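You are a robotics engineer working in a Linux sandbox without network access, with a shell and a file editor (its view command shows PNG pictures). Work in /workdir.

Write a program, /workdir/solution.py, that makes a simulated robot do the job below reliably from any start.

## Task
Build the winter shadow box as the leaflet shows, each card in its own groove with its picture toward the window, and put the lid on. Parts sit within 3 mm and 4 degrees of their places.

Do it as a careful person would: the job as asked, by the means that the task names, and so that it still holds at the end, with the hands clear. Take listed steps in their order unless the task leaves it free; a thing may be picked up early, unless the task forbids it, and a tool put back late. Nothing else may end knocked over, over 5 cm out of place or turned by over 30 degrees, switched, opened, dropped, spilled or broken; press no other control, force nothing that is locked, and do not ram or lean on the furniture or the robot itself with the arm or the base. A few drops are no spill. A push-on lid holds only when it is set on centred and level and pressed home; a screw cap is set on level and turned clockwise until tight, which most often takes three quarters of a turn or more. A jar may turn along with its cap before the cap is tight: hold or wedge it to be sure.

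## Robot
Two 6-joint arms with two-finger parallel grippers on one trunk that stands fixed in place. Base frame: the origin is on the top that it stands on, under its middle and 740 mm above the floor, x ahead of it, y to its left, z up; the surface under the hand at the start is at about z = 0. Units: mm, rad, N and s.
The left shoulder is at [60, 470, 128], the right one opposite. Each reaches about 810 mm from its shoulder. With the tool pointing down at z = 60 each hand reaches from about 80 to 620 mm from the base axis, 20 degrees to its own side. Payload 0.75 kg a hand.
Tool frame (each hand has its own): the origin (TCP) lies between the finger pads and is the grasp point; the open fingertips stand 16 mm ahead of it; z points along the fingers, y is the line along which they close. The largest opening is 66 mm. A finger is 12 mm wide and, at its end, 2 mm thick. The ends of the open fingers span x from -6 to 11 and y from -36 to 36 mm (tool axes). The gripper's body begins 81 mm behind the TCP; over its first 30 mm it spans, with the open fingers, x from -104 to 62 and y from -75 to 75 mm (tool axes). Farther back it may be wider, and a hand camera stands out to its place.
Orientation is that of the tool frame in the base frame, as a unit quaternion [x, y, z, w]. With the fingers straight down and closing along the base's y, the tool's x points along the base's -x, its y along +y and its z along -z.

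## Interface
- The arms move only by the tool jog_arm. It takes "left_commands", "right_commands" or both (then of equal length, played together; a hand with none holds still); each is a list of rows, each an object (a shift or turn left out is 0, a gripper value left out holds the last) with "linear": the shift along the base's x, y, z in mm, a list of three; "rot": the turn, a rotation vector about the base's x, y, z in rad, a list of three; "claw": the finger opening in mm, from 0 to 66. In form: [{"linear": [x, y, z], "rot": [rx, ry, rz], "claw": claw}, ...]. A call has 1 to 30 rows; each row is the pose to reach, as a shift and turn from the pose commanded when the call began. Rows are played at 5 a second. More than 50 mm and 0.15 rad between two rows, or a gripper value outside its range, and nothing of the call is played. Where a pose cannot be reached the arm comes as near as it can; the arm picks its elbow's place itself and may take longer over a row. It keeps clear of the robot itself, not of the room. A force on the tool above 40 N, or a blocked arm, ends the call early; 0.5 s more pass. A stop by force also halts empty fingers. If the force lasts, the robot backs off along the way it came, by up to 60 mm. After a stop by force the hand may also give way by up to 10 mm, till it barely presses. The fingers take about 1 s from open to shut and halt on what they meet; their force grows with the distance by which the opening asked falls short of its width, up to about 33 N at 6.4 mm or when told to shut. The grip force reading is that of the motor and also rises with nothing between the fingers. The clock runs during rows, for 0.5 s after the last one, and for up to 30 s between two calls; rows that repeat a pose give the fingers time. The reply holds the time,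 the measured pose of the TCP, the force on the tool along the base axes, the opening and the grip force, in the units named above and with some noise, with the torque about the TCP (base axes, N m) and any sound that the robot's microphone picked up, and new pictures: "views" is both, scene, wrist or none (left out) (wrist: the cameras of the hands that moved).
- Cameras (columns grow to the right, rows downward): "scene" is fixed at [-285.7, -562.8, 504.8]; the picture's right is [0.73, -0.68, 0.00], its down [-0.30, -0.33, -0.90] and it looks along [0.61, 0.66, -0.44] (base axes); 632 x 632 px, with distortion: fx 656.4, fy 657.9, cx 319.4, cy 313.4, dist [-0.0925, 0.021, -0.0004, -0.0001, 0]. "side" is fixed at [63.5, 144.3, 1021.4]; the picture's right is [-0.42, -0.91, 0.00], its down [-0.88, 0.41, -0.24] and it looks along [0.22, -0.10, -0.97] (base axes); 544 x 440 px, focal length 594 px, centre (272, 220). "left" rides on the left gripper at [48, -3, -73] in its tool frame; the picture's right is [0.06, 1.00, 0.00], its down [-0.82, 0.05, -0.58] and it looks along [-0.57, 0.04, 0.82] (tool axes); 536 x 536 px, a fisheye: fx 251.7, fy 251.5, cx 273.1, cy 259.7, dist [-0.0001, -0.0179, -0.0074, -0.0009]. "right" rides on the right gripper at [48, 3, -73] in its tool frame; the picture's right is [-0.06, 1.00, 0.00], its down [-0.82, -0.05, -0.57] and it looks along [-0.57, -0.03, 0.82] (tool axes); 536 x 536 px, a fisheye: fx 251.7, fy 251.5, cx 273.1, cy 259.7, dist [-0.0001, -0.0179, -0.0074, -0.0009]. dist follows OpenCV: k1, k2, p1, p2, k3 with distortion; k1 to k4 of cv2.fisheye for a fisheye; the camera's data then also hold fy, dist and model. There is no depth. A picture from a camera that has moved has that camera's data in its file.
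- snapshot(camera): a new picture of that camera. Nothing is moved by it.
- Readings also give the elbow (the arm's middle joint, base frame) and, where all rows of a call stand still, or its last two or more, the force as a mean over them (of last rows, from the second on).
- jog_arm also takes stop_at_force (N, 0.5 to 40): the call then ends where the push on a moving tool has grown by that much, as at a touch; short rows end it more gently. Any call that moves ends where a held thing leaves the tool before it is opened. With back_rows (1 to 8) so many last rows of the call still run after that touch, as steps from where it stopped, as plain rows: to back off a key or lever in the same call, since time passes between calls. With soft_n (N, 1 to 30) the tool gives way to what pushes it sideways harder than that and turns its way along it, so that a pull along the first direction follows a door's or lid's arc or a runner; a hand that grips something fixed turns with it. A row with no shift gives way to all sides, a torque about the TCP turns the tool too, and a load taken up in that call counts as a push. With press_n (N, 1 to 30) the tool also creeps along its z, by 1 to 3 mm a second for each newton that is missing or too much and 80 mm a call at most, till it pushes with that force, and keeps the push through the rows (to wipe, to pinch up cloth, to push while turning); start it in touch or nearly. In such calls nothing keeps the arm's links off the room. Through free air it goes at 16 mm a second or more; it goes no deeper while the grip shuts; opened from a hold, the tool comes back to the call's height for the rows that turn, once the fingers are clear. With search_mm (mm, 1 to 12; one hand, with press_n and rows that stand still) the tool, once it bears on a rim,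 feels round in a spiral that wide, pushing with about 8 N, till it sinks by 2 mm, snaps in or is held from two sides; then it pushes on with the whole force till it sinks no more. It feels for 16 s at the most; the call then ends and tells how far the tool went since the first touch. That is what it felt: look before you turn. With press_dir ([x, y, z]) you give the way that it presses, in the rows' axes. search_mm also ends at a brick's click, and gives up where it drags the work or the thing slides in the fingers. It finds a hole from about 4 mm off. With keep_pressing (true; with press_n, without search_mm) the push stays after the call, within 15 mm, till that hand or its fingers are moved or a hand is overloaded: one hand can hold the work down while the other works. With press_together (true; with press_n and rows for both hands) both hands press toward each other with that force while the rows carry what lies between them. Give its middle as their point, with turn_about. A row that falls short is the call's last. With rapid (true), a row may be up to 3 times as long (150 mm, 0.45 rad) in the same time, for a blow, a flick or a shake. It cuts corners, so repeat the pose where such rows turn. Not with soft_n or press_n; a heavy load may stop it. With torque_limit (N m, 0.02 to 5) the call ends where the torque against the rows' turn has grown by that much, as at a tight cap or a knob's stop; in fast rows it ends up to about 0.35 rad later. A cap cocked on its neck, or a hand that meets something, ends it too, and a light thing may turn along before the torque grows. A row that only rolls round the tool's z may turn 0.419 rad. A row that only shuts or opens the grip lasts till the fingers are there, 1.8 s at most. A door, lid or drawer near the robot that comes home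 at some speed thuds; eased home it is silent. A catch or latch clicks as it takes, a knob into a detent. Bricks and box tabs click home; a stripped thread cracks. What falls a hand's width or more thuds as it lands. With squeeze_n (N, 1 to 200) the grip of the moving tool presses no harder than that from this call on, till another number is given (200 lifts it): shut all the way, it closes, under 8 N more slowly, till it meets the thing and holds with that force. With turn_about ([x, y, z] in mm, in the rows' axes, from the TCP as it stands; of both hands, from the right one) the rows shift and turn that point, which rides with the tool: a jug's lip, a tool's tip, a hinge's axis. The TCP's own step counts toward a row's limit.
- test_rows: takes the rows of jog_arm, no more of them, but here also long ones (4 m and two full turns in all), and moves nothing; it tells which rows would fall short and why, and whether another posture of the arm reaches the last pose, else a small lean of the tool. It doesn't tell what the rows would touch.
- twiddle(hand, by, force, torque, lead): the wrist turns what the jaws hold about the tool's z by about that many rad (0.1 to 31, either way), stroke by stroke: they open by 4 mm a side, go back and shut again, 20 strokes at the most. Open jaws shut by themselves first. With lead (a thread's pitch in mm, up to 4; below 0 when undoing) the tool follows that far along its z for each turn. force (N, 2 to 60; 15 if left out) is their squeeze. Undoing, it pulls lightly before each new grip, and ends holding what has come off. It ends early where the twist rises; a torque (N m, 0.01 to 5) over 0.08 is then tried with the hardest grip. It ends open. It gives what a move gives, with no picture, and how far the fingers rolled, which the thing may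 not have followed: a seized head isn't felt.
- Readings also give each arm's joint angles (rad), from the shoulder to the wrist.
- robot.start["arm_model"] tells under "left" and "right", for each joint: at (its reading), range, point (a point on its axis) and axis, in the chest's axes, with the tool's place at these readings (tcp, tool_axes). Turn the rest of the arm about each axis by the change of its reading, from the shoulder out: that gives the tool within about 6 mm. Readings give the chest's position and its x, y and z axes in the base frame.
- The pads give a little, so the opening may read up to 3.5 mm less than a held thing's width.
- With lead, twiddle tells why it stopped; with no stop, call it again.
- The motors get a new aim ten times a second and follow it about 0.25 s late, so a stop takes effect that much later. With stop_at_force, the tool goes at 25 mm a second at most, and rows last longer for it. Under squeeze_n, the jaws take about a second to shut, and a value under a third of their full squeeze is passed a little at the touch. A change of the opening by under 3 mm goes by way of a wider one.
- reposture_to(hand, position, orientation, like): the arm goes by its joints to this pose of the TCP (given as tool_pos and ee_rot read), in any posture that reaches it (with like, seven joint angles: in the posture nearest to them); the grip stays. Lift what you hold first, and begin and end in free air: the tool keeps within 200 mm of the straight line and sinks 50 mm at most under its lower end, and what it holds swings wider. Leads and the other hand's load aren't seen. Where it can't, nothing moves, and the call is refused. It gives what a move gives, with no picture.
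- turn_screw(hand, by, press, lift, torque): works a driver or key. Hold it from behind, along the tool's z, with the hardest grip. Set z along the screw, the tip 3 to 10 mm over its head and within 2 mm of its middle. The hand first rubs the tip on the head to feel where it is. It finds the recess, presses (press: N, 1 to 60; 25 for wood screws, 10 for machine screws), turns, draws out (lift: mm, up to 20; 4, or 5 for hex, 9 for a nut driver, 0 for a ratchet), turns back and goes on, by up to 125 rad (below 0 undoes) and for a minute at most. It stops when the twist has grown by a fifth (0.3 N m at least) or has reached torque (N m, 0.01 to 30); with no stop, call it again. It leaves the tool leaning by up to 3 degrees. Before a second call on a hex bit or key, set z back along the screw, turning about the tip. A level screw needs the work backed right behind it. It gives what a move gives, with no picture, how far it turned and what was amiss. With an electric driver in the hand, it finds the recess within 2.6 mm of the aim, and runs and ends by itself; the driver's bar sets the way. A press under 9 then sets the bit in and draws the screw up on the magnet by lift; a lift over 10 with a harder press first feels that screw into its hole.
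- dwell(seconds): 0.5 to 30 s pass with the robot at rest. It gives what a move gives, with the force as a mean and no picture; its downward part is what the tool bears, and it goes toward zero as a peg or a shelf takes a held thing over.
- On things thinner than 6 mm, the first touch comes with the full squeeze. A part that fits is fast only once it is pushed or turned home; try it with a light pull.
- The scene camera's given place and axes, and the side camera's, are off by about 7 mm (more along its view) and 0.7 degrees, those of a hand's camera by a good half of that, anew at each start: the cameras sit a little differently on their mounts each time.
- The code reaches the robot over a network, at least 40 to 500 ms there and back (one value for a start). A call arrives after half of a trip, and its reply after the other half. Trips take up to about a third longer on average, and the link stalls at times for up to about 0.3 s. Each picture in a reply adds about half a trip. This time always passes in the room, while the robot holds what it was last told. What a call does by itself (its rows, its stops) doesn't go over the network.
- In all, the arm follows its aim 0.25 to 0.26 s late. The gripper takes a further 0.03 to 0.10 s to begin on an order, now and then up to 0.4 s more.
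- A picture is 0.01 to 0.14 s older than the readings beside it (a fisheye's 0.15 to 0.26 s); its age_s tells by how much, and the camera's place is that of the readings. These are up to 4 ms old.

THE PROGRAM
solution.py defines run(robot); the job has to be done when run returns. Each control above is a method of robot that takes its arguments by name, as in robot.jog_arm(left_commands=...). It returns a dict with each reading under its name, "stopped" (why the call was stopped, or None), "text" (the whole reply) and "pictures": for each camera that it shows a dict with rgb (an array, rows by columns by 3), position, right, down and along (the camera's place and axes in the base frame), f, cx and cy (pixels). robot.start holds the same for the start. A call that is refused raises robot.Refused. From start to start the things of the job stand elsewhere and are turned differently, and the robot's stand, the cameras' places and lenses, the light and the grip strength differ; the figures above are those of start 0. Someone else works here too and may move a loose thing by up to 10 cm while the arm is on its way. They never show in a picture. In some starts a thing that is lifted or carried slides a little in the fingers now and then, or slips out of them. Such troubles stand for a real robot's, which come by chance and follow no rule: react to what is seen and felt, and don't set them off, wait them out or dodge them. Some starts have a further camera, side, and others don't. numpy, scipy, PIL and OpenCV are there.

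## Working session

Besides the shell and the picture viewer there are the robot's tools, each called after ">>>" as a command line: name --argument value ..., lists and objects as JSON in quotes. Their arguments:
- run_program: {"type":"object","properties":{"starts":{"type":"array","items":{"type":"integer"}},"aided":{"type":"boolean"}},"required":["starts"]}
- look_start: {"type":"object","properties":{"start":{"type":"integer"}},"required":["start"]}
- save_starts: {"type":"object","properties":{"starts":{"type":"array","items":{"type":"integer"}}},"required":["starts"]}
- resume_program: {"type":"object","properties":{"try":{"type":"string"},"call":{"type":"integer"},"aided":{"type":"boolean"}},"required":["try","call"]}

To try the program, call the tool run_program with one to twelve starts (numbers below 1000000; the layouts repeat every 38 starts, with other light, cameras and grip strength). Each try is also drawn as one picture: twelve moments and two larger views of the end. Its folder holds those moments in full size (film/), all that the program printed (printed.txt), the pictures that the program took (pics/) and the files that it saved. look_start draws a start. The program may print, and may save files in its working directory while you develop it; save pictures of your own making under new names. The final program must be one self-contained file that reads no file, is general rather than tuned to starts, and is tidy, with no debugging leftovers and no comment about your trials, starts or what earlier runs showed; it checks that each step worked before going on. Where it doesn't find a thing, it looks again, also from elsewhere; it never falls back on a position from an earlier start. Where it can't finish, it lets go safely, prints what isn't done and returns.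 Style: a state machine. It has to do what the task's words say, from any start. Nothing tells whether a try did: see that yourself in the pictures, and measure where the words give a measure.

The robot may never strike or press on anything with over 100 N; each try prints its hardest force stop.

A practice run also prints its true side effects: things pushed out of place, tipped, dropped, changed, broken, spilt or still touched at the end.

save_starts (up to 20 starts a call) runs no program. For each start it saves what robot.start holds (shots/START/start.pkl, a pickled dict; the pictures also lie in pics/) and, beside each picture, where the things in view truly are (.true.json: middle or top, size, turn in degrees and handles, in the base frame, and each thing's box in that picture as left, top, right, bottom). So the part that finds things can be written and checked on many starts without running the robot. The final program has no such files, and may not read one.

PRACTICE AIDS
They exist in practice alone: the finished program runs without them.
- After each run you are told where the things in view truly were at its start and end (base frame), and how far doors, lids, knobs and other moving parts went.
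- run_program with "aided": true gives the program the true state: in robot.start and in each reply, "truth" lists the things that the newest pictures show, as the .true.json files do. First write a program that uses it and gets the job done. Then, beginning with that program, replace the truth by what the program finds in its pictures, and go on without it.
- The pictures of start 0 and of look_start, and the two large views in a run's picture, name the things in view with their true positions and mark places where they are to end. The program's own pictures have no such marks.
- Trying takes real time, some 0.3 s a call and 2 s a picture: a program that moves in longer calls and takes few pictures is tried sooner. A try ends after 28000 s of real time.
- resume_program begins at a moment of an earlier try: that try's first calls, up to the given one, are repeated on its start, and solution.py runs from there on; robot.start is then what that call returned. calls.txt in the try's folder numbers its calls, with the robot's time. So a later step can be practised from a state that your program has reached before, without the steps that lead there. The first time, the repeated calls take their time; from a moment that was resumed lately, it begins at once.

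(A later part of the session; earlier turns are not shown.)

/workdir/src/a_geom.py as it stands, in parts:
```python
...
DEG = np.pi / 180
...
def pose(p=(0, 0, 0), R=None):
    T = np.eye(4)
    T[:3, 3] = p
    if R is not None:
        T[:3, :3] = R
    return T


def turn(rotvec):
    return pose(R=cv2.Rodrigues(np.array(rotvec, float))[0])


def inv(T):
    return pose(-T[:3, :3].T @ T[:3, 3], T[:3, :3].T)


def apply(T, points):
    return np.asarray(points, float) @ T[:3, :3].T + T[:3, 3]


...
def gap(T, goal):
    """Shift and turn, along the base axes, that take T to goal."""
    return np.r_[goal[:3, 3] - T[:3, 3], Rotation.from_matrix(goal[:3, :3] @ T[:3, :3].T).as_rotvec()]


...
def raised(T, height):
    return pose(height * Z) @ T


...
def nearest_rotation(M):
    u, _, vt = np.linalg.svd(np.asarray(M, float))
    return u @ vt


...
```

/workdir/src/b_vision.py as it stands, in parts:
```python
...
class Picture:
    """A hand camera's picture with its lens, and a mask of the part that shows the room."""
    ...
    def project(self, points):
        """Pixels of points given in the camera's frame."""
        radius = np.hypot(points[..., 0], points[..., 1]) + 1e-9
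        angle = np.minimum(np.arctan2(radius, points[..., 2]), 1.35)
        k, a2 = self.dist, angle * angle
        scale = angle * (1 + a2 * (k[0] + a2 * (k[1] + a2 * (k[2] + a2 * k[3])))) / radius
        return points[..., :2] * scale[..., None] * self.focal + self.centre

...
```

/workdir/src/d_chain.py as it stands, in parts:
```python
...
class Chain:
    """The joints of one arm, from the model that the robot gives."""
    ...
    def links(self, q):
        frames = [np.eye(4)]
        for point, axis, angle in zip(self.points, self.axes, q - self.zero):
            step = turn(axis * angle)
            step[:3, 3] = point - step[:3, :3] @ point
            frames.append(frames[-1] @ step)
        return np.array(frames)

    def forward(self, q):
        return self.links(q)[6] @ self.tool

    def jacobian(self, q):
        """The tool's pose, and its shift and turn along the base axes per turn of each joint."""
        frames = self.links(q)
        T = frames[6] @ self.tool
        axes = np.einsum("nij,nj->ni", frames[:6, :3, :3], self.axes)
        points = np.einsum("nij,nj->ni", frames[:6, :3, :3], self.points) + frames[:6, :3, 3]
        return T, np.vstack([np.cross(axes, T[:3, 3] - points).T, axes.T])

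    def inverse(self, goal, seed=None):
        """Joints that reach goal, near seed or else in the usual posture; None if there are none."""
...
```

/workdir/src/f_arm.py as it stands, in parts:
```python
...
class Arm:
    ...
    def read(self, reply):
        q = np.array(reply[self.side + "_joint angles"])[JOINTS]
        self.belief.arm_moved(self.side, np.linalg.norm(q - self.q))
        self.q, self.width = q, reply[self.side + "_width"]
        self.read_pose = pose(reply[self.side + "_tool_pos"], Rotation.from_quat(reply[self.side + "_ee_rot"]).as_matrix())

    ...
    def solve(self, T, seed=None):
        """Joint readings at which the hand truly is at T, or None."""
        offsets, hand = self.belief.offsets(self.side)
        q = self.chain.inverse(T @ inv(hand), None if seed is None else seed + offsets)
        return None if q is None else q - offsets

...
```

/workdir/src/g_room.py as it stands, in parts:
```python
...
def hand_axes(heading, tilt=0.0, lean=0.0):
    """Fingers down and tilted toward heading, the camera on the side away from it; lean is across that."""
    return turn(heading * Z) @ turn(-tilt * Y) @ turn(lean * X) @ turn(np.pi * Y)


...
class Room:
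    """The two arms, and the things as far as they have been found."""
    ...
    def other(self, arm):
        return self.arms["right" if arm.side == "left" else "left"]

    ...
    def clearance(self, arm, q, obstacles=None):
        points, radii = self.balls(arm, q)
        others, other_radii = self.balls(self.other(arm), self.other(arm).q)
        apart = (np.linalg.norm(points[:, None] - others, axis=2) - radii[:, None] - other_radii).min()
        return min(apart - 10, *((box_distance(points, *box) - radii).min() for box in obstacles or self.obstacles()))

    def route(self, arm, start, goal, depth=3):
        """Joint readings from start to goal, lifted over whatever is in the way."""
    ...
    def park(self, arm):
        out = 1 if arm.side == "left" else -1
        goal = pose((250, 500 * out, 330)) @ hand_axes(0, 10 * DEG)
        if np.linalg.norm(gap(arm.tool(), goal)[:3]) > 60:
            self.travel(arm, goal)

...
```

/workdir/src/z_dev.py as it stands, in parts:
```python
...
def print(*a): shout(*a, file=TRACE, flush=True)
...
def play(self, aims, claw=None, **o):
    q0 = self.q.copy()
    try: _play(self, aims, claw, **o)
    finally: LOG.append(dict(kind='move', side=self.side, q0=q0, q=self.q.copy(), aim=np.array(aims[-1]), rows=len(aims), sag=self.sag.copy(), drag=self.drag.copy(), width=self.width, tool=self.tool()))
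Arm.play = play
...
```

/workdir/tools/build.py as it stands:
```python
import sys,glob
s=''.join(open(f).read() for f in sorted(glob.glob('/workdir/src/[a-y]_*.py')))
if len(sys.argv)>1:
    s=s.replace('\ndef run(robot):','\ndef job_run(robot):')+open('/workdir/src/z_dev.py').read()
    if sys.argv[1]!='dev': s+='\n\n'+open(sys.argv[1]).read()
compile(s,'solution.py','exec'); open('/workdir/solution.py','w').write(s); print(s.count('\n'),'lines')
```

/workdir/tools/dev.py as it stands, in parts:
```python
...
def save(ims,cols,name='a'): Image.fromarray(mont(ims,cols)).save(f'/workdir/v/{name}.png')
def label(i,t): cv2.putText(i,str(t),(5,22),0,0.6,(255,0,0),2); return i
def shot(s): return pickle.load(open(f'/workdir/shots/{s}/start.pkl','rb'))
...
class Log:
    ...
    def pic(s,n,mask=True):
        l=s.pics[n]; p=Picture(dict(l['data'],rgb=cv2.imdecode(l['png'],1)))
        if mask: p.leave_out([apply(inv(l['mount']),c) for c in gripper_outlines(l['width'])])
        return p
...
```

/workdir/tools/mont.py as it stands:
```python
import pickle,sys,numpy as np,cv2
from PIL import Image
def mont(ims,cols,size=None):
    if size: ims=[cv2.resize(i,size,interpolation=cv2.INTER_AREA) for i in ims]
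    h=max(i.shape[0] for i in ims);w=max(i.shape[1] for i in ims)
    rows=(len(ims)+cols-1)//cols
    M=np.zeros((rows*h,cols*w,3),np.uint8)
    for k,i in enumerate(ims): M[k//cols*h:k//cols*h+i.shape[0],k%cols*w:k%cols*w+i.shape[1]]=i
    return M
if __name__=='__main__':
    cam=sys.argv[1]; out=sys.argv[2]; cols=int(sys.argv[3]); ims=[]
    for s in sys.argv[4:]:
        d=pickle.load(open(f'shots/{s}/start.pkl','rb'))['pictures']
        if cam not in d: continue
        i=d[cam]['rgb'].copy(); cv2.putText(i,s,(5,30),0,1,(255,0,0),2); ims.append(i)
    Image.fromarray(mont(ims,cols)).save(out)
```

View /workdir/v/a.png

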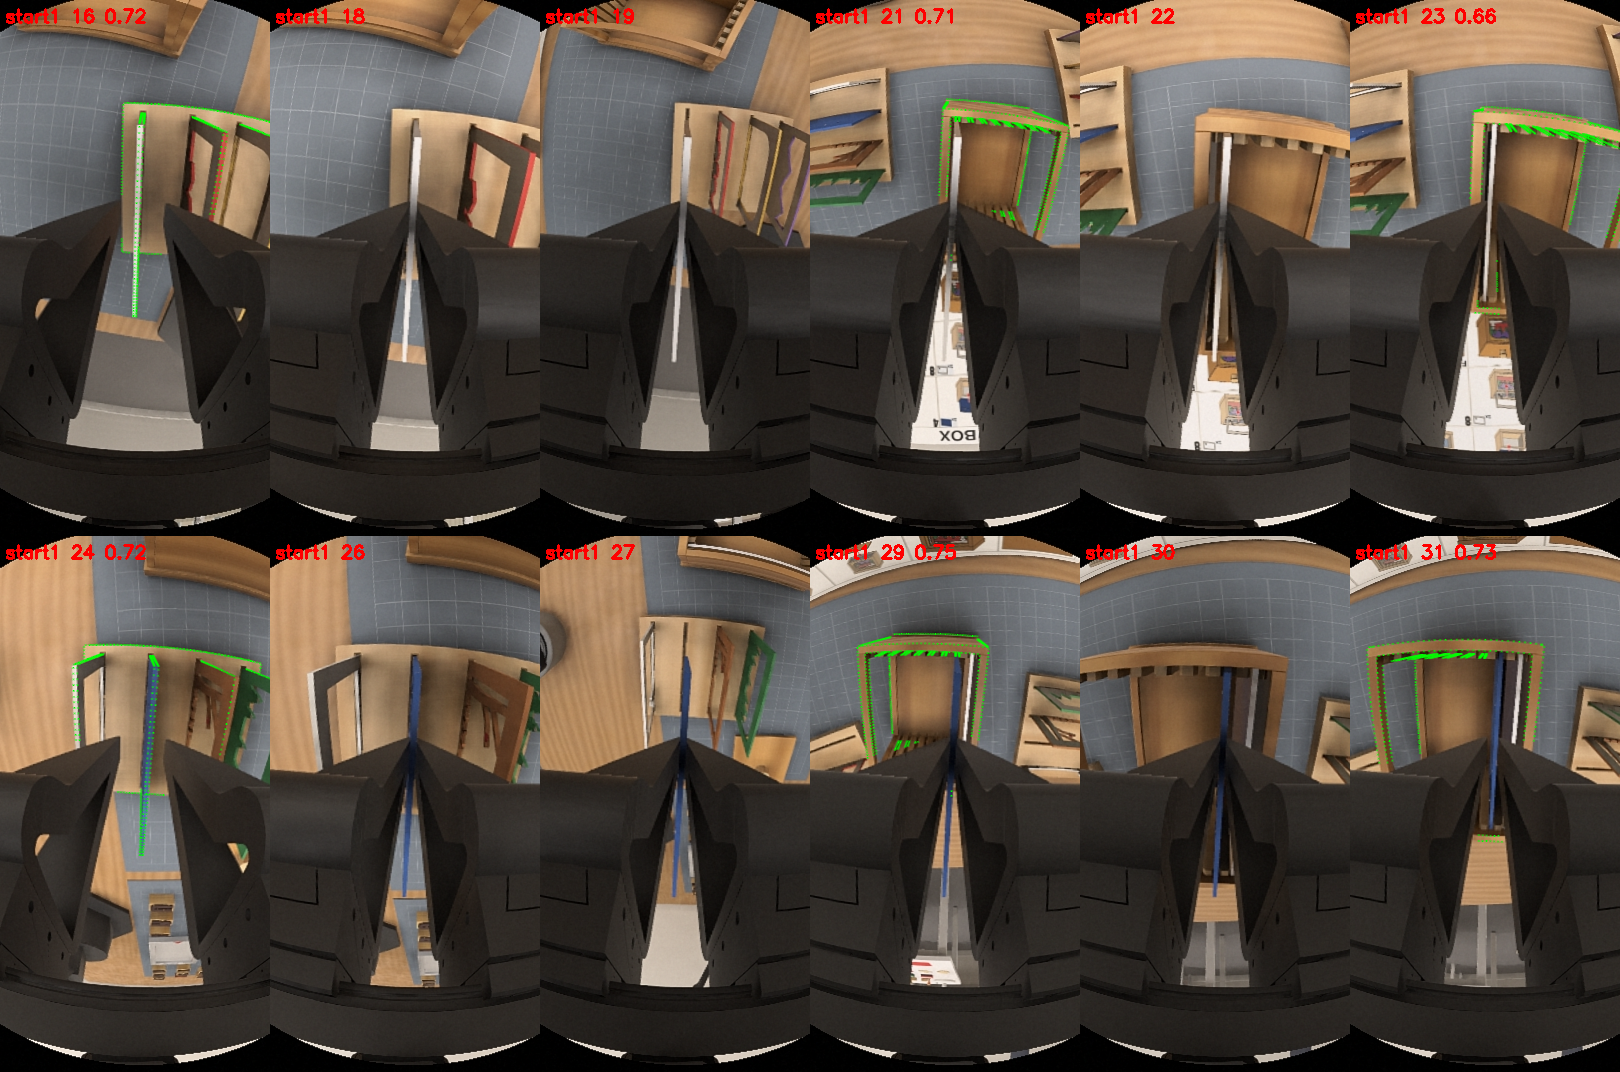

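```bash
cd /workdir/tools; cat > c3.py <<'E'
from dev import *
def wire(img,p,T,sc,off,col=(0,255,0)):
    P=np.array([(x,y,z) for x in(-65,65) for y in(-1,1) for z in(0,105)],float)
    for u in (p.project(apply(T,P))+.5-off)*sc-.5: cv2.circle(img,tuple(np.round(u*16).astype(int)),20,col,-1,cv2.LINE_AA,4)
ims=[]
d=sys.argv[1]; g=Log(d); sc=4
for n in map(int,sys.argv[2].split(',')):
    l=g.pics[n]; p=g.pic(n); T=inv(l['mount'])@l['load']; col=[]
    e=np.sign(l['load'][0,0])
    for c,h in (((e*65,0,105),(-55,35)),((-e*65,0,105),(-25,20))):
        u=p.project(apply(T,c)).round().astype(int); off=np.array([u[0]-16,u[1]+h[0]])
        im=cv2.resize(p.rgb[off[1]:u[1]+h[1],off[0]:u[0]+17],None,fx=sc,fy=sc,interpolation=cv2.INTER_CUBIC); wire(im,p,T,sc,off); col.append(im)
    ims.append(label(np.vstack(col),n))
save(ims,12)
E
python3 c3.py 009_start1 19,21,27,29,35,37,43,45,51,53,59,61,67,69,20,28,36,44,52,60,68,22,30,38
```

```text
(no output)
```

View /workdir/v/a.png

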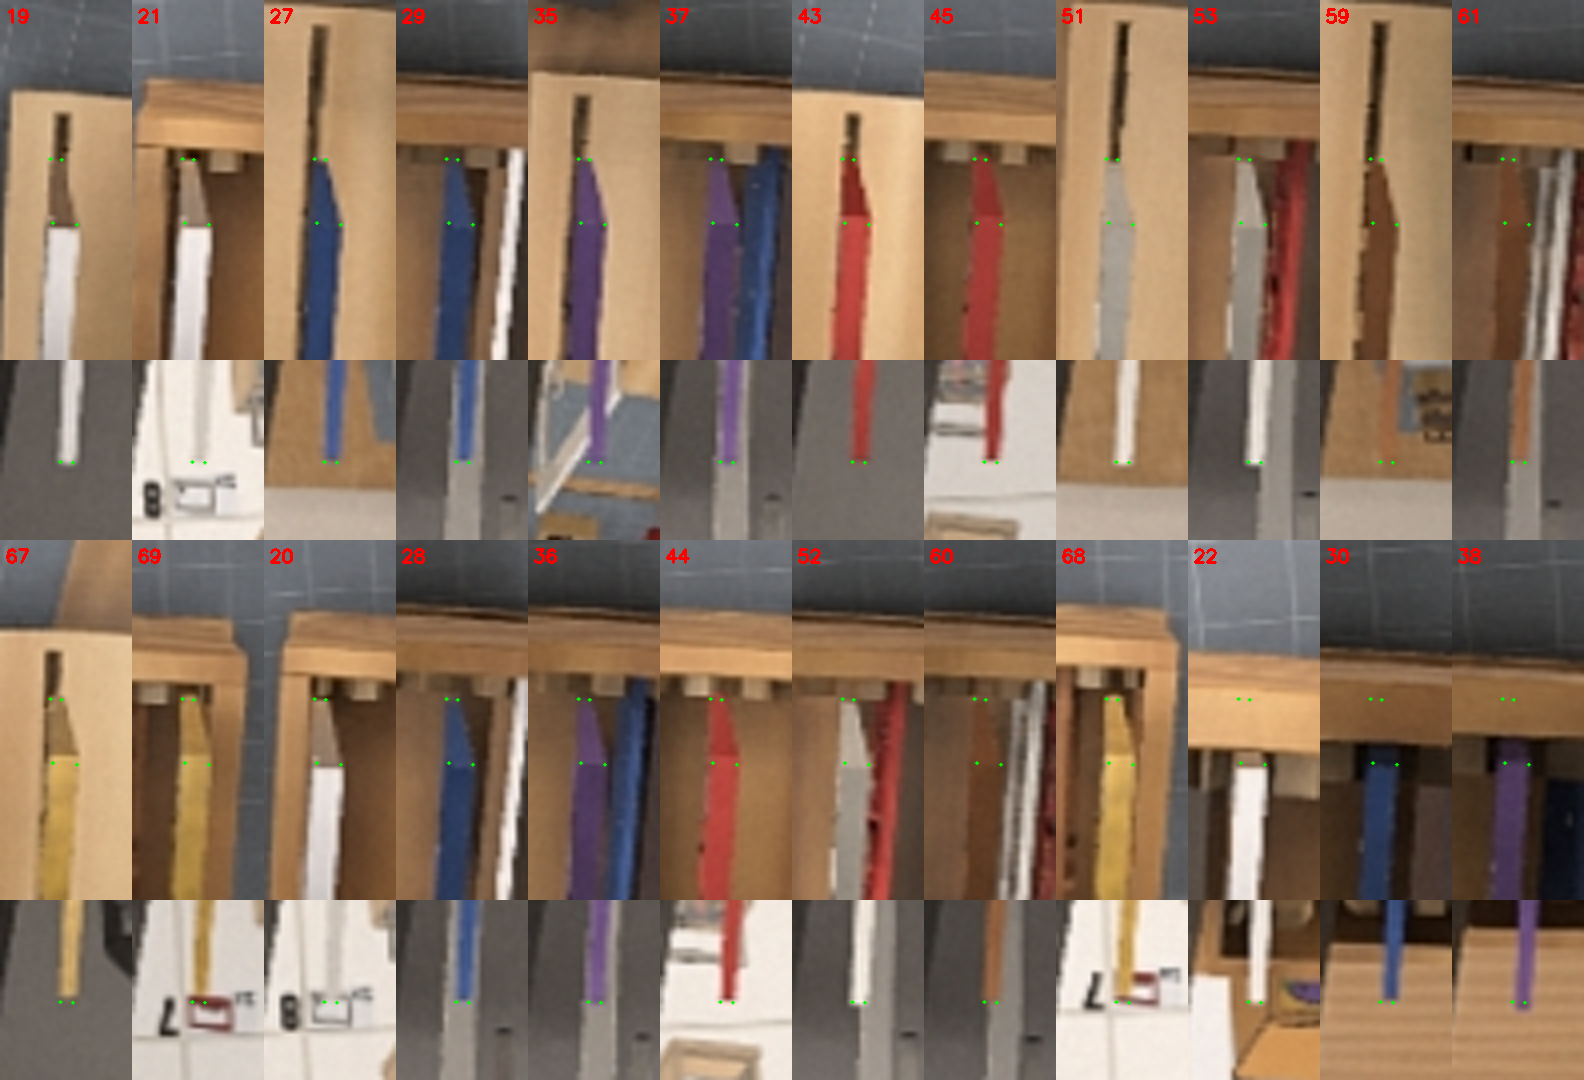

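```bash
cd /workdir/tools; cat > m1.py <<'E'
from dev import *
g=Log(sys.argv[1]); M=[l for l in g.L if l['kind']=='move' and l['side']=='left']
np.set_printoptions(precision=1)
for i,m in enumerate(M[int(sys.argv[2]):int(sys.argv[3])]):
    print(f"{m['rows']:2d}",np.array2string(m['q'],precision=2),'dq',np.array2string((m['q']-m['q0'])*1e3,formatter={'float':lambda x:'%6.1f'%x}),'a-q',np.array2string((m['aim']-m['q'])*1e3,formatter={'float':lambda x:'%5.1f'%x}))
E
python3 m1.py 009_start1 0 64
```

```text
13 [ 0.94  0.15  1.07  0.02  1.94 -0.63] dq [  63.0   -3.0  -54.0   25.0   75.0 -1501.0] a-q [ 12.4 -36.5  11.9 -21.0 -17.3   0.6]
 4 [ 1.02  0.31  1.1   0.03  1.74 -0.7 ] dq [  86.0  158.0   21.0    5.0 -197.0  -74.0] a-q [ 13.5  -0.8  12.4 -19.4 -26.7   3.5]
 4 [ 0.94  0.15  1.07  0.02  1.92 -0.65] dq [ -79.0 -167.0  -21.0   -4.0  178.0   52.0] a-q [  7.5 -40.6  15.3 -22.4 -13.9   9.7]
 8 [ 0.51 -0.3   1.56  0.02  1.89 -1.09] dq [-434.0 -447.0  484.0   -1.0  -34.0 -435.0] a-q [ 18.0 -29.9  29.2 -21.4 -30.9  17.0]
10 [ 1.05 -0.39  1.95  0.03  1.58 -0.36] dq [ 539.0  -93.0  393.0    7.0 -307.0  723.0] a-q [ 15.6 -12.1  17.6 -18.4 -27.3  15.2]
10 [ 0.51 -0.27  1.55  0.03  1.88 -1.07] dq [-539.0  123.0 -395.0   -4.0  302.0 -712.0] a-q [ 20.7  -5.1  17.1 -21.0 -28.6  17.6]
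13 [ 1.15  0.41  0.71  0.03  1.82 -0.43] dq [ 640.0  678.0 -846.0    2.0  -63.0  642.0] a-q [ 14.4  -6.8  17.6 -23.0 -23.7   9.8]
14 [1.23 0.56 0.77 0.02 1.59 1.1 ] dq [  73.0  152.0   71.0   -7.0 -226.0 1532.0] a-q [ -1.0  24.4 -36.6   1.9  16.7   4.6]
12 [0.72 0.07 1.52 0.03 1.56 0.57] dq [-501.0 -496.0  749.0   12.0  -33.0 -529.0] a-q [ -3.1 -14.5  -3.3  -5.5  -1.4  -2.7]
23 [ 1.17  0.58  0.77  0.03  1.83 -2.11] dq [ 447.0  513.0 -751.0   -3.0  274.0 -2686.0] a-q [  6.5 -23.1  48.2  -8.2 -57.3  -6.2]
23 [ 1.56 -0.45  2.06  0.03  1.49  0.14] dq [ 393.0 -1028.0 1291.0    5.0 -339.0 2259.0] a-q [ 14.6  -7.5  16.1 -13.2 -20.6  14.1]
24 [ 1.5  -0.29  2.09 -0.01  0.68  2.97] dq [ -67.0  161.0   28.0  -40.0 -812.0 2829.0] a-q [-20.7  12.8  14.0  44.6 -45.1 -50.6]
29 [-0.25 -0.59  1.76  0.13  1.78 -0.28] dq [-1750.0 -298.0 -333.0  133.0 1098.0 -3250.0] a-q [ 38.0 -20.0   9.3 -26.0 -11.5  27.9]
24 [ 0.9  -0.26  2.1  -0.02  1.33  2.62] dq [1152.0  324.0  340.0 -150.0 -452.0 2897.0] a-q [-13.4  11.8  10.1  21.4 -29.6 -16.5]
 3 [ 0.86 -0.24  2.13  0.01  1.26  2.59] dq [ -40.0   23.0   30.0   37.0  -62.0  -33.0] a-q [-22.5   8.5  15.7  27.9 -34.5 -28.9]
 5 [ 0.84 -0.22  2.18  0.03  1.19  2.58] dq [ -12.0   14.0   48.0   10.0  -68.0  -11.0] a-q [-16.8  14.9  13.3  22.8 -32.6 -24.5]
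 2 [ 0.85 -0.22  2.18  0.02  1.19  2.58] dq [   3.0    5.0    0.0   -5.0   -2.0    0.0] a-q [-13.6  13.1  13.3  19.6 -30.6 -24.5]
 3 [ 0.85 -0.22  2.18  0.02  1.19  2.58] dq [   0.0    0.0    2.0    0.0    0.0    0.0] a-q [-13.6  13.1  11.3  19.6 -30.6 -24.5]
 5 [ 0.85 -0.24  2.14  0.02  1.26  2.57] dq [   0.0  -25.0  -40.0   -2.0   65.0   -9.0] a-q [-13.6 -14.5  -2.1  21.6 -21.3 -15.5]
12 [ 0.88 -0.21  1.68 -0.01  1.75  2.6 ] dq [  35.0   30.0 -457.0  -29.0  488.0   34.0] a-q [-10.9   3.6   5.4  17.7 -19.8 -10.3]
15 [ 1.12  0.24  1.12 -0.02  1.74  0.95] dq [ 239.0  454.0 -562.0  -11.0   -8.0 -1648.0] a-q [  0.2  21.1 -25.2   2.8   7.5  -3.8]
 2 [ 1.13  0.26  1.11 -0.03  1.73  0.96] dq [   7.0   14.0   -2.0   -9.0   -9.0   12.0] a-q [ -1.1  17.8  -2.6  -1.1   1.6   3.2]
 4 [ 1.13  0.26  1.14 -0.03  1.71  0.97] dq [   0.0    0.0   26.0   -3.0  -14.0    7.0] a-q [ -1.1 -10.8  -1.9  -1.1  -1.6  -2.8]
 2 [ 1.13  0.26  1.15 -0.04  1.71  0.96] dq [   0.0    0.0    7.0   -4.0   -7.0   -7.0] a-q [ -1.1 -13.2  -5.4   1.6   3.5  -7.4]
 2 [ 1.13  0.26  1.15 -0.03  1.71  0.96] dq [   0.0    0.0    0.0    6.0    0.0    0.0] a-q [ -1.1 -15.7 -16.6   1.9   9.2   0.8]
 2 [ 1.13  0.26  1.15 -0.04  1.71  0.96] dq [   2.0    0.0    0.0   -7.0    2.0    0.0] a-q [ -3.1 -13.7 -20.2   2.3  12.2   0.8]
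31 [1.09 0.29 1.45 0.03 1.41 0.93] dq [ -42.0   33.0  297.0   66.0 -295.0  -36.0] a-q [ -3.7  22.3 -13.7  -0.8   6.8   1.4]
 3 [1.09 0.29 1.45 0.03 1.41 0.93] dq [  -2.0    0.0    0.0    2.0    0.0    0.0] a-q [ -1.7  22.3 -13.7  -2.8   6.8   1.4]
 8 [1.09 0.28 1.33 0.03 1.54 0.93] dq [   0.0  -10.0 -115.0   -2.0  129.0    1.0] a-q [ -1.7 -21.0 -19.4  -0.8   9.9   0.4]
12 [ 1.26  0.69  0.76  0.06  1.71 -0.43] dq [ 177.0  415.0 -573.0   28.0  162.0 -1356.0] a-q [  5.5   8.7 -12.3 -17.5  -3.5  -2.6]
 3 [ 1.26  0.69  0.82  0.04  1.65 -0.42] dq [   1.0    2.0   62.0  -16.0  -59.0    7.0] a-q [ 10.4 -27.0   6.6 -22.6 -17.3   4.0]
 4 [ 1.27  0.69  0.89  0.03  1.58 -0.43] dq [   5.0    0.0   70.0  -10.0  -70.0   -7.0] a-q [  4.7 -29.9   0.2 -16.0 -12.4  -0.8]
 2 [ 1.27  0.69  0.88  0.03  1.58 -0.43] dq [  -3.0   -2.0  -14.0    3.0    0.0    0.0] a-q [  1.2 -34.2  -4.0 -12.7 -12.4   7.5]
 2 [ 1.27  0.69  0.89  0.04  1.57 -0.42] dq [  -2.0   -4.0   18.0    5.0   -5.0    5.0] a-q [  3.2 -32.3  -3.9 -16.6  -7.4   6.1]
 2 [ 1.27  0.69  0.89  0.03  1.57 -0.42] dq [   2.0    0.0   -4.0   -5.0    3.0   -1.0] a-q [  5.6 -32.3 -12.1 -17.7  -4.9  -3.1]
 3 [ 1.27  0.69  0.89  0.04  1.57 -0.43] dq [   0.0   -1.0   -2.0    4.0    0.0   -6.0] a-q [  5.6 -31.3 -10.1 -21.7  -4.9   2.9]
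 5 [ 1.27  0.69  0.82  0.04  1.64 -0.43] dq [   0.0    0.0  -71.0   -1.0   65.0    0.0] a-q [  5.6   4.2 -12.2 -21.7  -1.5   2.9]
13 [ 1.2   0.42  0.85  0.16  1.64 -0.48] dq [ -73.0 -264.0   38.0  120.0    3.0  -50.0] a-q [  6.1 -47.3  12.0 -19.9 -17.3   6.6]
16 [ 0.95  0.57  0.57  0.07  2.07 -2.32] dq [-245.0  147.0 -286.0  -91.0  431.0 -1843.0] a-q [ -3.5 -47.5  88.9  -3.6 -73.1  -6.2]
 3 [ 0.94  0.5   0.76  0.08  1.95 -2.33] dq [  -5.0  -73.0  195.0   16.0 -123.0   -7.0] a-q [ -3.2 -75.1  70.5   0.1 -68.0  -9.1]
 3 [ 0.94  0.48  0.81  0.08  1.92 -2.34] dq [   0.0  -20.0   39.0    0.0  -33.0  -11.0] a-q [ -3.2 -65.2  56.1   0.1 -60.0  -5.2]
 2 [ 0.94  0.48  0.8   0.08  1.92 -2.33] dq [   0.0    0.0   -9.0   -2.0    3.0    5.0] a-q [ -3.2 -25.6  45.4   2.1 -50.9   1.7]
 2 [ 0.94  0.49  0.79  0.08  1.93 -2.34] dq [   0.0   14.0  -11.0    0.0    9.0   -5.0] a-q [ -3.2 -28.6  52.0   2.2 -56.6  -2.9]
 2 [ 0.95  0.48  0.8   0.08  1.92 -2.33] dq [   2.0   -8.0   11.0    2.0   -9.0    4.0] a-q [  0.6 -66.8  55.0   3.4 -58.9   1.3]
31 [ 0.97  0.36  1.32  0.03  1.45 -2.32] dq [  24.0 -119.0  523.0  -51.0 -468.0   12.0] a-q [  6.0 -42.5  39.7  -2.3 -51.1   1.6]
 3 [ 0.97  0.36  1.32  0.03  1.45 -2.32] dq [  -2.0    0.0    0.0    0.0    2.0    0.0] a-q [  6.0 -42.5  39.7  -2.3 -51.1   1.6]
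 8 [ 0.98  0.34  1.22  0.03  1.57 -2.32] dq [   7.0  -24.0  -97.0   -3.0  121.0    2.0] a-q [ -1.0 -51.4  23.6   0.7 -45.9  -0.4]
19 [ 1.26 -0.66  2.38  0.04  1.37 -0.15] dq [ 283.0 -993.0 1155.0   14.0 -203.0 2171.0] a-q [ 19.9  -0.1  12.8 -19.8 -24.0  22.3]
 3 [ 1.29 -0.58  2.4   0.02  1.33 -0.13] dq [  24.0   77.0   28.0  -23.0  -35.0   21.0] a-q [ 10.8  29.2  12.0 -15.6 -27.3  15.5]
 4 [ 1.29 -0.56  2.45  0.02  1.26 -0.12] dq [   0.0   20.0   47.0    0.0  -70.0    5.0] a-q [ 10.8  26.6  10.5 -11.8 -26.3  16.9]
 2 [ 1.28 -0.58  2.45  0.03  1.26 -0.13] dq [  -3.0  -17.0    0.0    7.0   -3.0   -7.0] a-q [ 13.8   3.0  -0.0 -16.1 -23.3  23.9]
 3 [ 1.28 -0.57  2.45  0.02  1.26 -0.13] dq [   0.0    5.0    0.0   -5.0    0.0    2.0] a-q [ 16.8  35.3  -3.6 -18.3 -16.7  21.3]
 3 [ 1.28 -0.56  2.45  0.02  1.26 -0.13] dq [   0.0    6.0    0.0    0.0    0.0    0.0] a-q [ 16.8  29.3  -3.6 -18.3 -16.7  21.3]
 6 [ 1.28 -0.59  2.4   0.02  1.35 -0.13] dq [   2.0  -30.0  -56.0    0.0   84.0    1.0] a-q [ 14.8   5.7  -4.3 -18.3 -21.4  20.3]
12 [ 1.25 -0.65  2.    0.04  1.73 -0.15] dq [ -30.0  -56.0 -391.0   14.0  387.0  -28.0] a-q [ 19.6  15.0   6.0 -18.6 -13.0  16.3]
20 [ 0.94  0.53  0.69  0.07  2.02 -2.33] dq [-313.0 1176.0 -1318.0   31.0  292.0 -2176.0] a-q [  0.6 -27.9  53.4  -1.2 -56.8  -4.5]
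 3 [ 0.93  0.46  0.83  0.07  1.92 -2.34] dq [  -8.0  -71.0  145.0    9.0 -103.0  -12.0] a-q [ -3.8 -61.1  48.6   4.6 -56.0 -10.1]
 2 [ 0.93  0.44  0.86  0.08  1.9  -2.35] dq [  -7.0  -12.0   29.0    9.0  -27.0   -5.0] a-q [ -3.0 -63.8  52.7   1.6 -56.5 -10.3]
 2 [ 0.93  0.44  0.86  0.08  1.9  -2.35] dq [  -2.0    0.0    0.0    0.0    0.0   -2.0] a-q [ -1.0 -65.4  54.4  -4.0 -56.5  -9.1]
 2 [ 0.93  0.44  0.86  0.08  1.9  -2.35] dq [   0.0   -2.0    2.0    0.0    0.0   -5.0] a-q [  3.1 -67.3  56.2  -7.3 -56.5  -4.1]
 2 [ 0.93  0.43  0.87  0.07  1.89 -2.35] dq [   5.0   -9.0   10.0  -12.0   -5.0    1.0] a-q [  1.4 -58.3  47.2   2.0 -53.2   2.9]
31 [ 0.95  0.33  1.37  0.03  1.44 -2.33] dq [  23.0 -106.0  493.0  -42.0 -455.0   19.0] a-q [  6.5 -34.8  34.0  -2.3 -47.8   2.1]
 3 [ 0.95  0.32  1.37  0.03  1.44 -2.33] dq [   0.0    0.0    0.0    1.0    0.0    0.0] a-q [  6.5 -32.8  34.0  -3.3 -47.8   2.1]
 8 [ 0.96  0.3   1.26  0.03  1.56 -2.33] dq [   5.0  -26.0 -109.0   -5.0  129.0    0.0] a-q [  1.5 -49.0  26.5   1.7 -45.7   2.1]
```

```bash
cd /workdir/tools; cat > m2.py <<'E'
from dev import *
for d in sys.argv[1:]:
    g=Log(d); st=shot(int(d.split('start')[1])); ch=Chain(st['arm_model']['left'],pose(st['chest position']))
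    rp=pose(st['left_tool_pos'],Rotation.from_quat(st['left_ee_rot']).as_matrix()); mount=inv(rp)@Picture(st['pictures']['left']).read_pose
    E=[]
    for n,l in g.pics.items():
        if l['side']=='left':
            dd=l['data']; P=pose(dd['position'],nearest_rotation(np.array([dd['right'],dd['down'],dd['along']]).T))@inv(mount)
            E.append(gap(ch.forward(l['q']),P)*[1,1,1,57,57,57])
    E=np.array(E); print('model vs read',E.mean(0),E.std(0))
    M=[l for l in g.L if l['kind']=='move' and l['side']=='left']
    def lead(x,m): return ch.inverse(pose(x[:3])@ch.forward(m['aim'])@turn(x[3:6]),m['q'])-m['q']
    def feats(m):
        fr=ch.links(m['q']); T,J=ch.jacobian(m['q']); el=apply(fr[3],ch.points[2]); wr=apply(T,(0,0,-200)); sh=ch.shoulder
        return J,el,wr
    MM=[m for m in M if True]
    S=np.array([np.where(np.abs(m['q']-m['q0'])>.004,np.sign(m['q']-m['q0']),0) for m in MM])
    def res(x,full=False):
        L=np.array([lead(x,m) for m in MM]); r=(L-x[6:12]-S*x[12:18])
        return L if full else (r*np.abs(S)*1e3).ravel()
    s=least_squares(res,np.zeros(18),loss='soft_l1',f_scale=3,x_scale=[1,1,1]+[.003]*15); x=s.x
    print(x[:3],x[3:6]*1e3,'sag',x[6:12]*1e3,'fr',x[12:]*1e3,'rms',np.sqrt((s.fun.reshape(-1,6)**2).sum(0)/np.abs(S).sum(0)))
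    print('start',st['left_tool_pos'],st['left_ee_rot'])
    if d==sys.argv[1]:
        L=res(x,True)
        for m,l in list(zip(MM,L))[:62]: print(f"{m['rows']:2d}",np.array2string(m['q'][1:3],precision=2),'dq',np.array2string((m['q']-m['q0'])*1e3,formatter={'float':lambda x:'%5.0f'%x}),'lead',np.array2string(l*1e3,formatter={'float':lambda x:'%5.1f'%x}))
E
python3 m2.py 009_start1 009_start3
```

```text
model vs read [ 0.59 -0.07  0.05  0.04  0.09  0.03] [0.36 0.35 0.33 0.07 0.05 0.04]
[-1.19  1.68  7.35] [   7.66  -20.16 1102.91] sag [    0.03   -18.79    -8.22     0.44     1.61 -1102.58] fr [ 2.37 18.07  5.84  1.27  3.16  2.18] rms [ 2.8  10.17  5.93  2.09  4.14  3.57]
start [311.7, 169.7, 299.3] [0.0, 1.0, 0.004, -0.003]
13 [0.15 1.07] dq [   63    -3   -54    25    75 -1501] lead [  1.3 -33.6 -18.2   0.9   8.7 -1105.3]
 4 [0.31 1.1 ] dq [   86   158    21     5  -197   -74] lead [  4.6  -3.6  -8.0   1.2  -3.3 -1104.8]
 4 [0.15 1.07] dq [  -79  -167   -21    -4   178    52] lead [ -3.7 -37.2 -15.5  -0.3  12.6 -1096.6]
 8 [-0.3   1.56] dq [ -434  -447   484    -1   -34  -435] lead [ -1.0 -22.7  -2.9  -1.1   1.7 -1098.6]
10 [-0.39  1.95] dq [  539   -93   393     7  -307   723] lead [ -0.3 -22.6   1.7   1.1  -7.3 -1103.2]
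10 [-0.27  1.55] dq [ -539   123  -395    -4   302  -712] lead [  3.0   1.0 -13.7  -1.4   3.7 -1096.9]
13 [0.41 0.71] dq [  640   678  -846     2   -63   642] lead [  6.3  -3.3 -14.3  -1.0  -0.5 -1095.5]
14 [0.56 0.77] dq [   73   152    71    -7  -226  1532] lead [  1.7  -1.4 -14.1  -3.3   0.4 -1095.8]
12 [0.07 1.52] dq [ -501  -496   749    12   -33  -529] lead [ -8.1 -34.0  -3.1   0.8  -1.2 -1110.1]
23 [0.58 0.77] dq [  447   513  -751    -3   274 -2686] lead [  6.5  -2.1 -12.9  -4.9   2.7 -1107.6]
23 [-0.45  2.06] dq [  393 -1028  1291     5  -339  2259] lead [  7.2 -24.4   4.7   0.5  -7.3 -1096.7]
24 [-0.29  2.09] dq [  -67   161    28   -40  -812  2829] lead [ -3.0   4.7  -8.0  -2.9  -5.5 -1101.8]
29 [-0.59  1.76] dq [-1750  -298  -333   133  1098 -3250] lead [  0.3 -17.6 -16.1   1.5   6.8 -1103.3]
24 [-0.26  2.1 ] dq [ 1152   324   340  -150  -452  2897] lead [  1.2  -0.1  -4.1   1.1  -0.0 -1100.0]
 3 [-0.24  2.13] dq [  -40    23    30    37   -62   -33] lead [ -8.2  -5.4   2.6   6.5  -5.5 -1109.9]
 5 [-0.22  2.18] dq [  -12    14    48    10   -68   -11] lead [ -2.6  -0.8   1.6   0.6  -3.4 -1103.7]
 2 [-0.22  2.18] dq [    3     5     0    -5    -2     0] lead [  0.7  -2.7   1.8  -2.4  -1.4 -1104.0]
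 3 [-0.22  2.18] dq [    0     0     2     0     0     0] lead [  0.7  -2.7  -0.2  -2.4  -1.4 -1104.0]
 5 [-0.24  2.14] dq [    0   -25   -40    -2    65    -9] lead [  1.0 -27.7 -16.0  -0.2   7.6 -1096.3]
12 [-0.21  1.68] dq [   35    30  -457   -29   488    34] lead [  2.5   1.0 -16.6  -1.7   7.8 -1103.1]
15 [0.24 1.12] dq [  239   454  -562   -11    -8 -1648] lead [  1.4   2.6 -22.7   1.2   3.3 -1106.1]
 2 [0.26 1.11] dq [    7    14    -2    -9    -9    12] lead [  0.3  -1.4   1.0  -3.1  -2.9 -1099.2]
 4 [0.26 1.14] dq [    0     0    26    -3   -14     7] lead [  0.4 -29.7   1.0  -3.2  -5.7 -1105.1]
 2 [0.26 1.15] dq [    0     0     7    -4    -7    -7] lead [  0.2 -32.1  -2.6  -0.2  -0.6 -1109.8]
 2 [0.26 1.15] dq [    0     0     0     6     0     0] lead [  0.3 -34.2 -14.2  -0.1   5.3 -1101.5]
 2 [0.26 1.15] dq [    2     0     0    -7     2     0] lead [ -1.7 -32.2 -17.9   0.3   8.3 -1101.6]
31 [0.29 1.45] dq [  -42    33   297    66  -295   -36] lead [ -2.8  -2.9  -1.1  -2.0  -0.7 -1100.2]
 3 [0.29 1.45] dq [   -2     0     0     2     0     0] lead [ -0.8  -2.9  -1.1  -4.0  -0.7 -1100.2]
 8 [0.28 1.33] dq [    0   -10  -115    -2   129     1] lead [ -0.8 -43.1 -11.7  -1.9   4.1 -1101.3]
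12 [0.69 0.76] dq [  177   415  -573    28   162 -1356] lead [ -0.8  -3.4 -14.7   2.3   5.9 -1108.6]
 3 [0.69 0.82] dq [    1     2    62   -16   -59     7] lead [  4.0 -40.0   5.4  -3.0  -8.6 -1103.7]
 4 [0.69 0.89] dq [    5     0    70   -10   -70    -7] lead [ -1.6 -43.9   0.8   3.6  -4.2 -1109.9]
 2 [0.69 0.88] dq [   -3    -2   -14     3     0     0] lead [ -5.2 -47.8  -4.0   7.0  -4.1 -1101.4]
 2 [0.69 0.89] dq [   -2    -4    18     5    -5     5] lead [ -3.2 -46.2  -3.2   3.0   0.6 -1102.9]
 2 [0.69 0.89] dq [    2     0    -4    -5     3    -1] lead [ -0.8 -45.8 -12.4   2.1   3.7 -1112.0]
 3 [0.69 0.89] dq [    0    -1    -2     4     0    -6] lead [ -0.8 -44.8 -10.4  -1.9   3.7 -1106.0]
 5 [0.69 0.82] dq [    0     0   -71    -1    65     0] lead [ -0.7  -9.1 -12.7  -2.1   7.0 -1104.6]
13 [0.42 0.85] dq [  -73  -264    38   120     3   -50] lead [ -1.7 -48.4  -9.4   2.2   1.6 -1099.1]
16 [0.57 0.57] dq [ -245   147  -286   -91   431 -1843] lead [ -2.5  -8.7  -5.2  -3.1   2.2 -1104.9]
 3 [0.5  0.76] dq [   -5   -73   195    16  -123    -7] lead [ -2.1 -50.1   3.6  -0.2  -6.1 -1107.8]
 3 [0.48 0.81] dq [    0   -20    39     0   -33   -11] lead [ -2.0 -41.7  -8.1  -0.5   0.5 -1104.0]
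 2 [0.48 0.8 ] dq [    0     0    -9    -2     3     5] lead [ -2.1  -2.4 -18.3   1.9   9.5 -1097.2]
 2 [0.49 0.79] dq [    0    14   -11     0     9    -5] lead [ -2.1  -5.5 -11.4   1.9   3.7 -1101.8]
 2 [0.48 0.8 ] dq [    2    -8    11     2    -9     4] lead [  1.7 -42.7 -10.3   3.2   2.2 -1097.4]
31 [0.36 1.32] dq [   24  -119   523   -51  -468    12] lead [  6.9 -37.7   7.2  -3.6  -3.2 -1099.6]
 3 [0.36 1.32] dq [   -2     0     0     0     2     0] lead [  6.9 -37.7   7.2  -3.6  -3.2 -1099.6]
 8 [0.34 1.22] dq [    7   -24   -97    -3   121     2] lead [ -0.1 -42.1 -15.7  -0.5   4.2 -1101.6]
19 [-0.66  2.38] dq [  283  -993  1155    14  -203  2171] lead [  1.5 -20.1  -0.4  -1.2  -0.9 -1102.0]
 3 [-0.58  2.4 ] dq [   24    77    28   -23   -35    21] lead [ -5.2   4.8   1.6   1.4  -3.3 -1107.2]
 4 [-0.56  2.45] dq [    0    20    47     0   -70     5] lead [ -5.2  -0.3   1.4   5.4  -1.1 -1106.9]
 2 [-0.58  2.45] dq [   -3   -17     0     7    -3    -7] lead [ -2.8 -22.3 -10.1   1.9   1.3 -1100.7]
 3 [-0.57  2.45] dq [    0     5     0    -5     0     2] lead [  0.9   9.1 -13.0  -0.9   7.9 -1102.5]
 3 [-0.56  2.45] dq [    0     6     0     0     0     0] lead [  0.9   3.1 -13.0  -0.9   7.9 -1102.5]
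 6 [-0.59  2.4 ] dq [    2   -30   -56     0    84     1] lead [ -1.6 -16.6 -15.9  -0.7   1.6 -1102.8]
12 [-0.65  2.  ] dq [  -30   -56  -391    14   387   -28] lead [  1.2   6.9 -13.9  -0.1   4.9 -1101.3]
20 [0.53 0.69] dq [ -313  1176 -1318    31   292 -2176] lead [  1.6   1.5 -22.0  -1.2   9.2 -1103.7]
 3 [0.46 0.83] dq [   -8   -71   145     9  -103   -12] lead [ -2.6 -38.4 -13.7   3.9   3.5 -1109.2]
 2 [0.44 0.86] dq [   -7   -12    29     9   -27    -5] lead [ -1.8 -42.7  -6.5   0.7   1.6 -1109.2]
 2 [0.44 0.86] dq [   -2     0     0     0     0    -2] lead [  0.2 -44.4  -4.8  -5.0   1.6 -1108.2]
 2 [0.44 0.86] dq [    0    -2     2     0     0    -5] lead [  4.3 -46.3  -2.8  -8.3   1.4 -1103.4]
 2 [0.43 0.87] dq [    5    -9    10   -12    -5     1] lead [  2.5 -37.4 -11.6   1.2   4.7 -1096.5]
31 [0.33 1.37] dq [   23  -106   493   -42  -455    19] lead [  7.4 -30.5   2.2  -3.8  -0.1 -1099.0]
model vs read [ 0.03 -0.68 -0.03 -0.01  0.02  0.02] [0.43 0.37 0.34 0.12 0.07 0.05]Traceback (most recent call last):
  File "/workdir/tools/m2.py", line 21, in <module>
    s=least_squares(res,np.zeros(18),loss='soft_l1',f_scale=3,x_scale=[1,1,1]+[.003]*15); x=s.x
    return func(*args, **kwargs)
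    result = trf(vector_fun.fun, vector_fun.jac, x0, f0, J0, lb, ub, ftol, xtol,
                 gtol, max_nfev, x_scale, loss_function, tr_solver,
                 tr_options.copy(), verbose, callback=callback_wrapped)
    return trf_no_bounds(
        fun, jac, x0, f0, J0, ftol, xtol, gtol, max_nfev, x_scale,
        loss_function, tr_solver, tr_options, verbose, callback=callback)
    f_new = fun(x_new)
    self._update_fun()
    ~~~~~~~~~~~~~~~~^^
    self.f = self.fun_wrapped(xp_copy(self.x))
             ~~~~~~~~~~~~~~~~^^^^^^^^^^^^^^^^^
    return np.atleast_1d(self.fun(x))
                         ~~~~~~~~^^^
    return self.f(x, *self.args, **self.kwargs)
           ~~~~~~^^^^^^^^^^^^^^^^^^^^^^^^^^^^^^
  File "/workdir/tools/m2.py", line 19, in res
    L=np.array([lead(x,m) for m in MM]); r=(L-x[6:12]-S*x[12:18])
                ~~~~^^^^^
  File "/workdir/tools/m2.py", line 12, in lead
    def lead(x,m): return ch.inverse(pose(x[:3])@ch.forward(m['aim'])@turn(x[3:6]),m['q'])-m['q']
                          ~~~~~~~~~~~~~~~~~~~~~~~~~~~~~~~~~~~~~~~~~~~~~~~~~~~~~~~~~~~~~~~~^~~~~~~
TypeError: unsupported operand type(s) for -: 'NoneType' and 'float'
```

```bash
cd /workdir; sed -i "s/width=self.width, tool=self.tool()))\$/width=self.width, tool=self.tool(), command=self.command, read=self.read_pose))/" src/z_dev.py; grep -n "kind='move'" src/z_dev.py | head -1 | cut -c1-60; sed -i "s/sag=self.sag.copy(), drag=self.drag.copy(), //" src/z_dev.py
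cat > exp/servo.py <<'E'
def experiment(robot):
    room = Room(robot); rng = np.random.default_rng(1)
    def sync(arm, T):
        r = robot.reposture_to(hand=arm.side, position=T[:3, 3].tolist(), orientation=Rotation.from_matrix(T[:3, :3]).as_quat().tolist())
        arm.read(r); arm.command = T; arm.aim = arm.chain.inverse(T, arm.q); print(r['text'][:300], gap(T, arm.read_pose))
    for arm in room.arms.values(): sync(arm, raised(arm.read_pose, 30))
    for side in ('left', 'right'):
        arm = room.arms[side]; room.park(room.other(arm)); s = 1 if side == 'left' else -1; n = 0
        while n < (14 if side == 'left' else 6):
            T = pose((rng.uniform(120, 380), s * rng.uniform(-60, 380), rng.uniform(240, 290))) @ hand_axes(rng.uniform(-3, 3), rng.choice([0, 0, 20, 30]) * DEG)
            if arm.room(T) < 0.25 or room.clearance(arm, arm.solve(T)) < 20: continue
            n += 1
            arm.sag[:] = 0; arm.play(room.route(arm, arm.q, arm.solve(T)))
            base = arm.aim.copy(); amp = np.array([20, 45, 25, 20, 20, 20]) * 1e-3
            for sign in (1, -1):
                d = rng.choice([-1, 1], 6) if sign == 1 else -d
                a0 = arm.aim.copy(); a1 = base + d * amp * 0.8
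                arm.play([a0 + (a1 - a0) * k / 4 for k in range(1, 5)] + [a1])
                for i in range(4):
                    a = arm.aim + d * rng.uniform(1, 5, 6) * 1e-3
                    arm.play([(arm.aim + a) / 2, a, a])
E
python3 tools/build.py exp/servo.py
```

```text
36:    finally: LOG.append(dict(kind='move', side=self.side,
1106 lines
```

>>> run_program --starts '[1,5]' --aided true

```text
start 1: the program ran to its end; ended at 424 s after 228 calls; force stops 0; side effects: none; picture: runs/010_start1/film.png
truly, at the start (base frame, mm): shadow box case middle [293.0, 112.0, 67.0], turned 172.0 degrees; foil card middle [232.0, 294.0, 61.0], turned -80.0 degrees; sky card middle [210.0, -74.0, 61.0], turned -96.0 degrees; mountain card middle [113.0, 273.0, 61.0], turned -80.0 degrees; forest card middle [289.0, -82.0, 61.0], turned -96.0 degrees; village card middle [192.0, 287.0, 61.0], turned -80.0 degrees; snowman card middle [170.0, -70.0, 61.0], turned -96.0 degrees; tree card middle [250.0, -78.0, 61.0], turned -96.0 degrees; arch card middle [153.0, 280.0, 61.0], turned -80.0 degrees; shadow box lid middle [338.0, -264.0, 17.0], turned 90.0 degrees; slotted rack middle [228.0, -76.0, 10.0], turned -96.0 degrees; leaflet middle [565.0, 126.0, 131.0], turned -86.0 degrees; slotted rack middle [174.0, 284.0, 10.0], turned -80.0 degrees; lock bar middle [337.0, -374.0, 10.0], turned -90.0 degrees; letter u block middle [222.0, -381.0, 12.0], turned -93.0 degrees; letter e block middle [376.0, -442.0, 12.0], turned -87.0 degrees
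truly, at the end (base frame, mm): shadow box case middle [293.0, 112.0, 67.0], turned 172.0 degrees; foil card middle [232.0, 294.0, 61.0], turned -80.0 degrees; sky card middle [210.0, -74.0, 61.0], turned -96.0 degrees; mountain card middle [113.0, 273.0, 61.0], turned -80.0 degrees; forest card middle [289.0, -82.0, 61.0], turned -96.0 degrees; village card middle [192.0, 287.0, 61.0], turned -80.0 degrees; snowman card middle [170.0, -70.0, 61.0], turned -96.0 degrees; tree card middle [250.0, -78.0, 61.0], turned -96.0 degrees; arch card middle [153.0, 280.0, 61.0], turned -80.0 degrees; shadow box lid middle [338.0, -264.0, 17.0], turned 90.0 degrees; slotted rack middle [228.0, -76.0, 10.0], turned -96.0 degrees; letter u block middle [222.0, -381.0, 12.0], turned -93.0 degrees; lock bar middle [337.0, -374.0, 10.0], turned -90.0 degrees; letter r block middle [222.0, -443.0, 12.0], turned -97.0 degrees; spacing block middle [297.0, -443.0, 9.0], turned -95.0 degrees; slotted rack middle [174.0, 284.0, 10.0], turned -80.0 degrees
cpu 1 pics 0 moves 222

start 5: the program ran to its end; ended at 412 s after 228 calls; force stops 0; side effects: none; picture: runs/010_start5/film.png
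truly, at the start (base frame, mm): shadow box case middle [215.0, 97.0, 67.0], turned 24.0 degrees; foil card middle [258.0, 292.0, 61.0], turned -113.0 degrees; sky card middle [264.0, -80.0, 61.0], turned -85.0 degrees; mountain card middle [147.0, 339.0, 61.0], turned -113.0 degrees; forest card middle [343.0, -72.0, 61.0], turned -85.0 degrees; village card middle [221.0, 308.0, 61.0], turned -113.0 degrees; snowman card middle [224.0, -83.0, 61.0], turned -85.0 degrees; tree card middle [304.0, -76.0, 61.0], turned -85.0 degrees; arch card middle [184.0, 324.0, 61.0], turned -113.0 degrees; shadow box lid middle [81.0, -142.0, 15.0], turned 160.0 degrees; slotted rack middle [282.0, -78.0, 10.0], turned -85.0 degrees; leaflet middle [556.0, 9.0, 131.0], turned -93.0 degrees; slotted rack middle [204.0, 315.0, 10.0], turned -113.0 degrees; lock bar middle [337.0, -374.0, 10.0], turned -90.0 degrees; letter u block middle [222.0, -381.0, 12.0], turned -93.0 degrees; letter e block middle [376.0, -442.0, 12.0], turned -87.0 degrees
truly, at the end (base frame, mm): shadow box case middle [215.0, 97.0, 67.0], turned 24.0 degrees; foil card middle [258.0, 292.0, 61.0], turned -113.0 degrees; sky card middle [264.0, -80.0, 61.0], turned -85.0 degrees; mountain card middle [147.0, 339.0, 61.0], turned -113.0 degrees; forest card middle [343.0, -72.0, 61.0], turned -85.0 degrees; village card middle [221.0, 308.0, 61.0], turned -113.0 degrees; snowman card middle [224.0, -83.0, 61.0], turned -85.0 degrees; tree card middle [304.0, -76.0, 61.0], turned -85.0 degrees; arch card middle [184.0, 324.0, 61.0], turned -113.0 degrees; shadow box lid middle [81.0, -142.0, 15.0], turned 160.0 degrees; slotted rack middle [282.0, -78.0, 10.0], turned -85.0 degrees; letter u block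 middle [222.0, -381.0, 12.0], turned -93.0 degrees; lock bar middle [337.0, -374.0, 10.0], turned -90.0 degrees; slotted rack middle [204.0, 315.0, 10.0], turned -113.0 degrees; letter r block middle [222.0, -443.0, 12.0], turned -97.0 degrees; spacing block middle [297.0, -443.0, 9.0], turned -95.0 degrees
cpu 1 pics 0 moves 222
```

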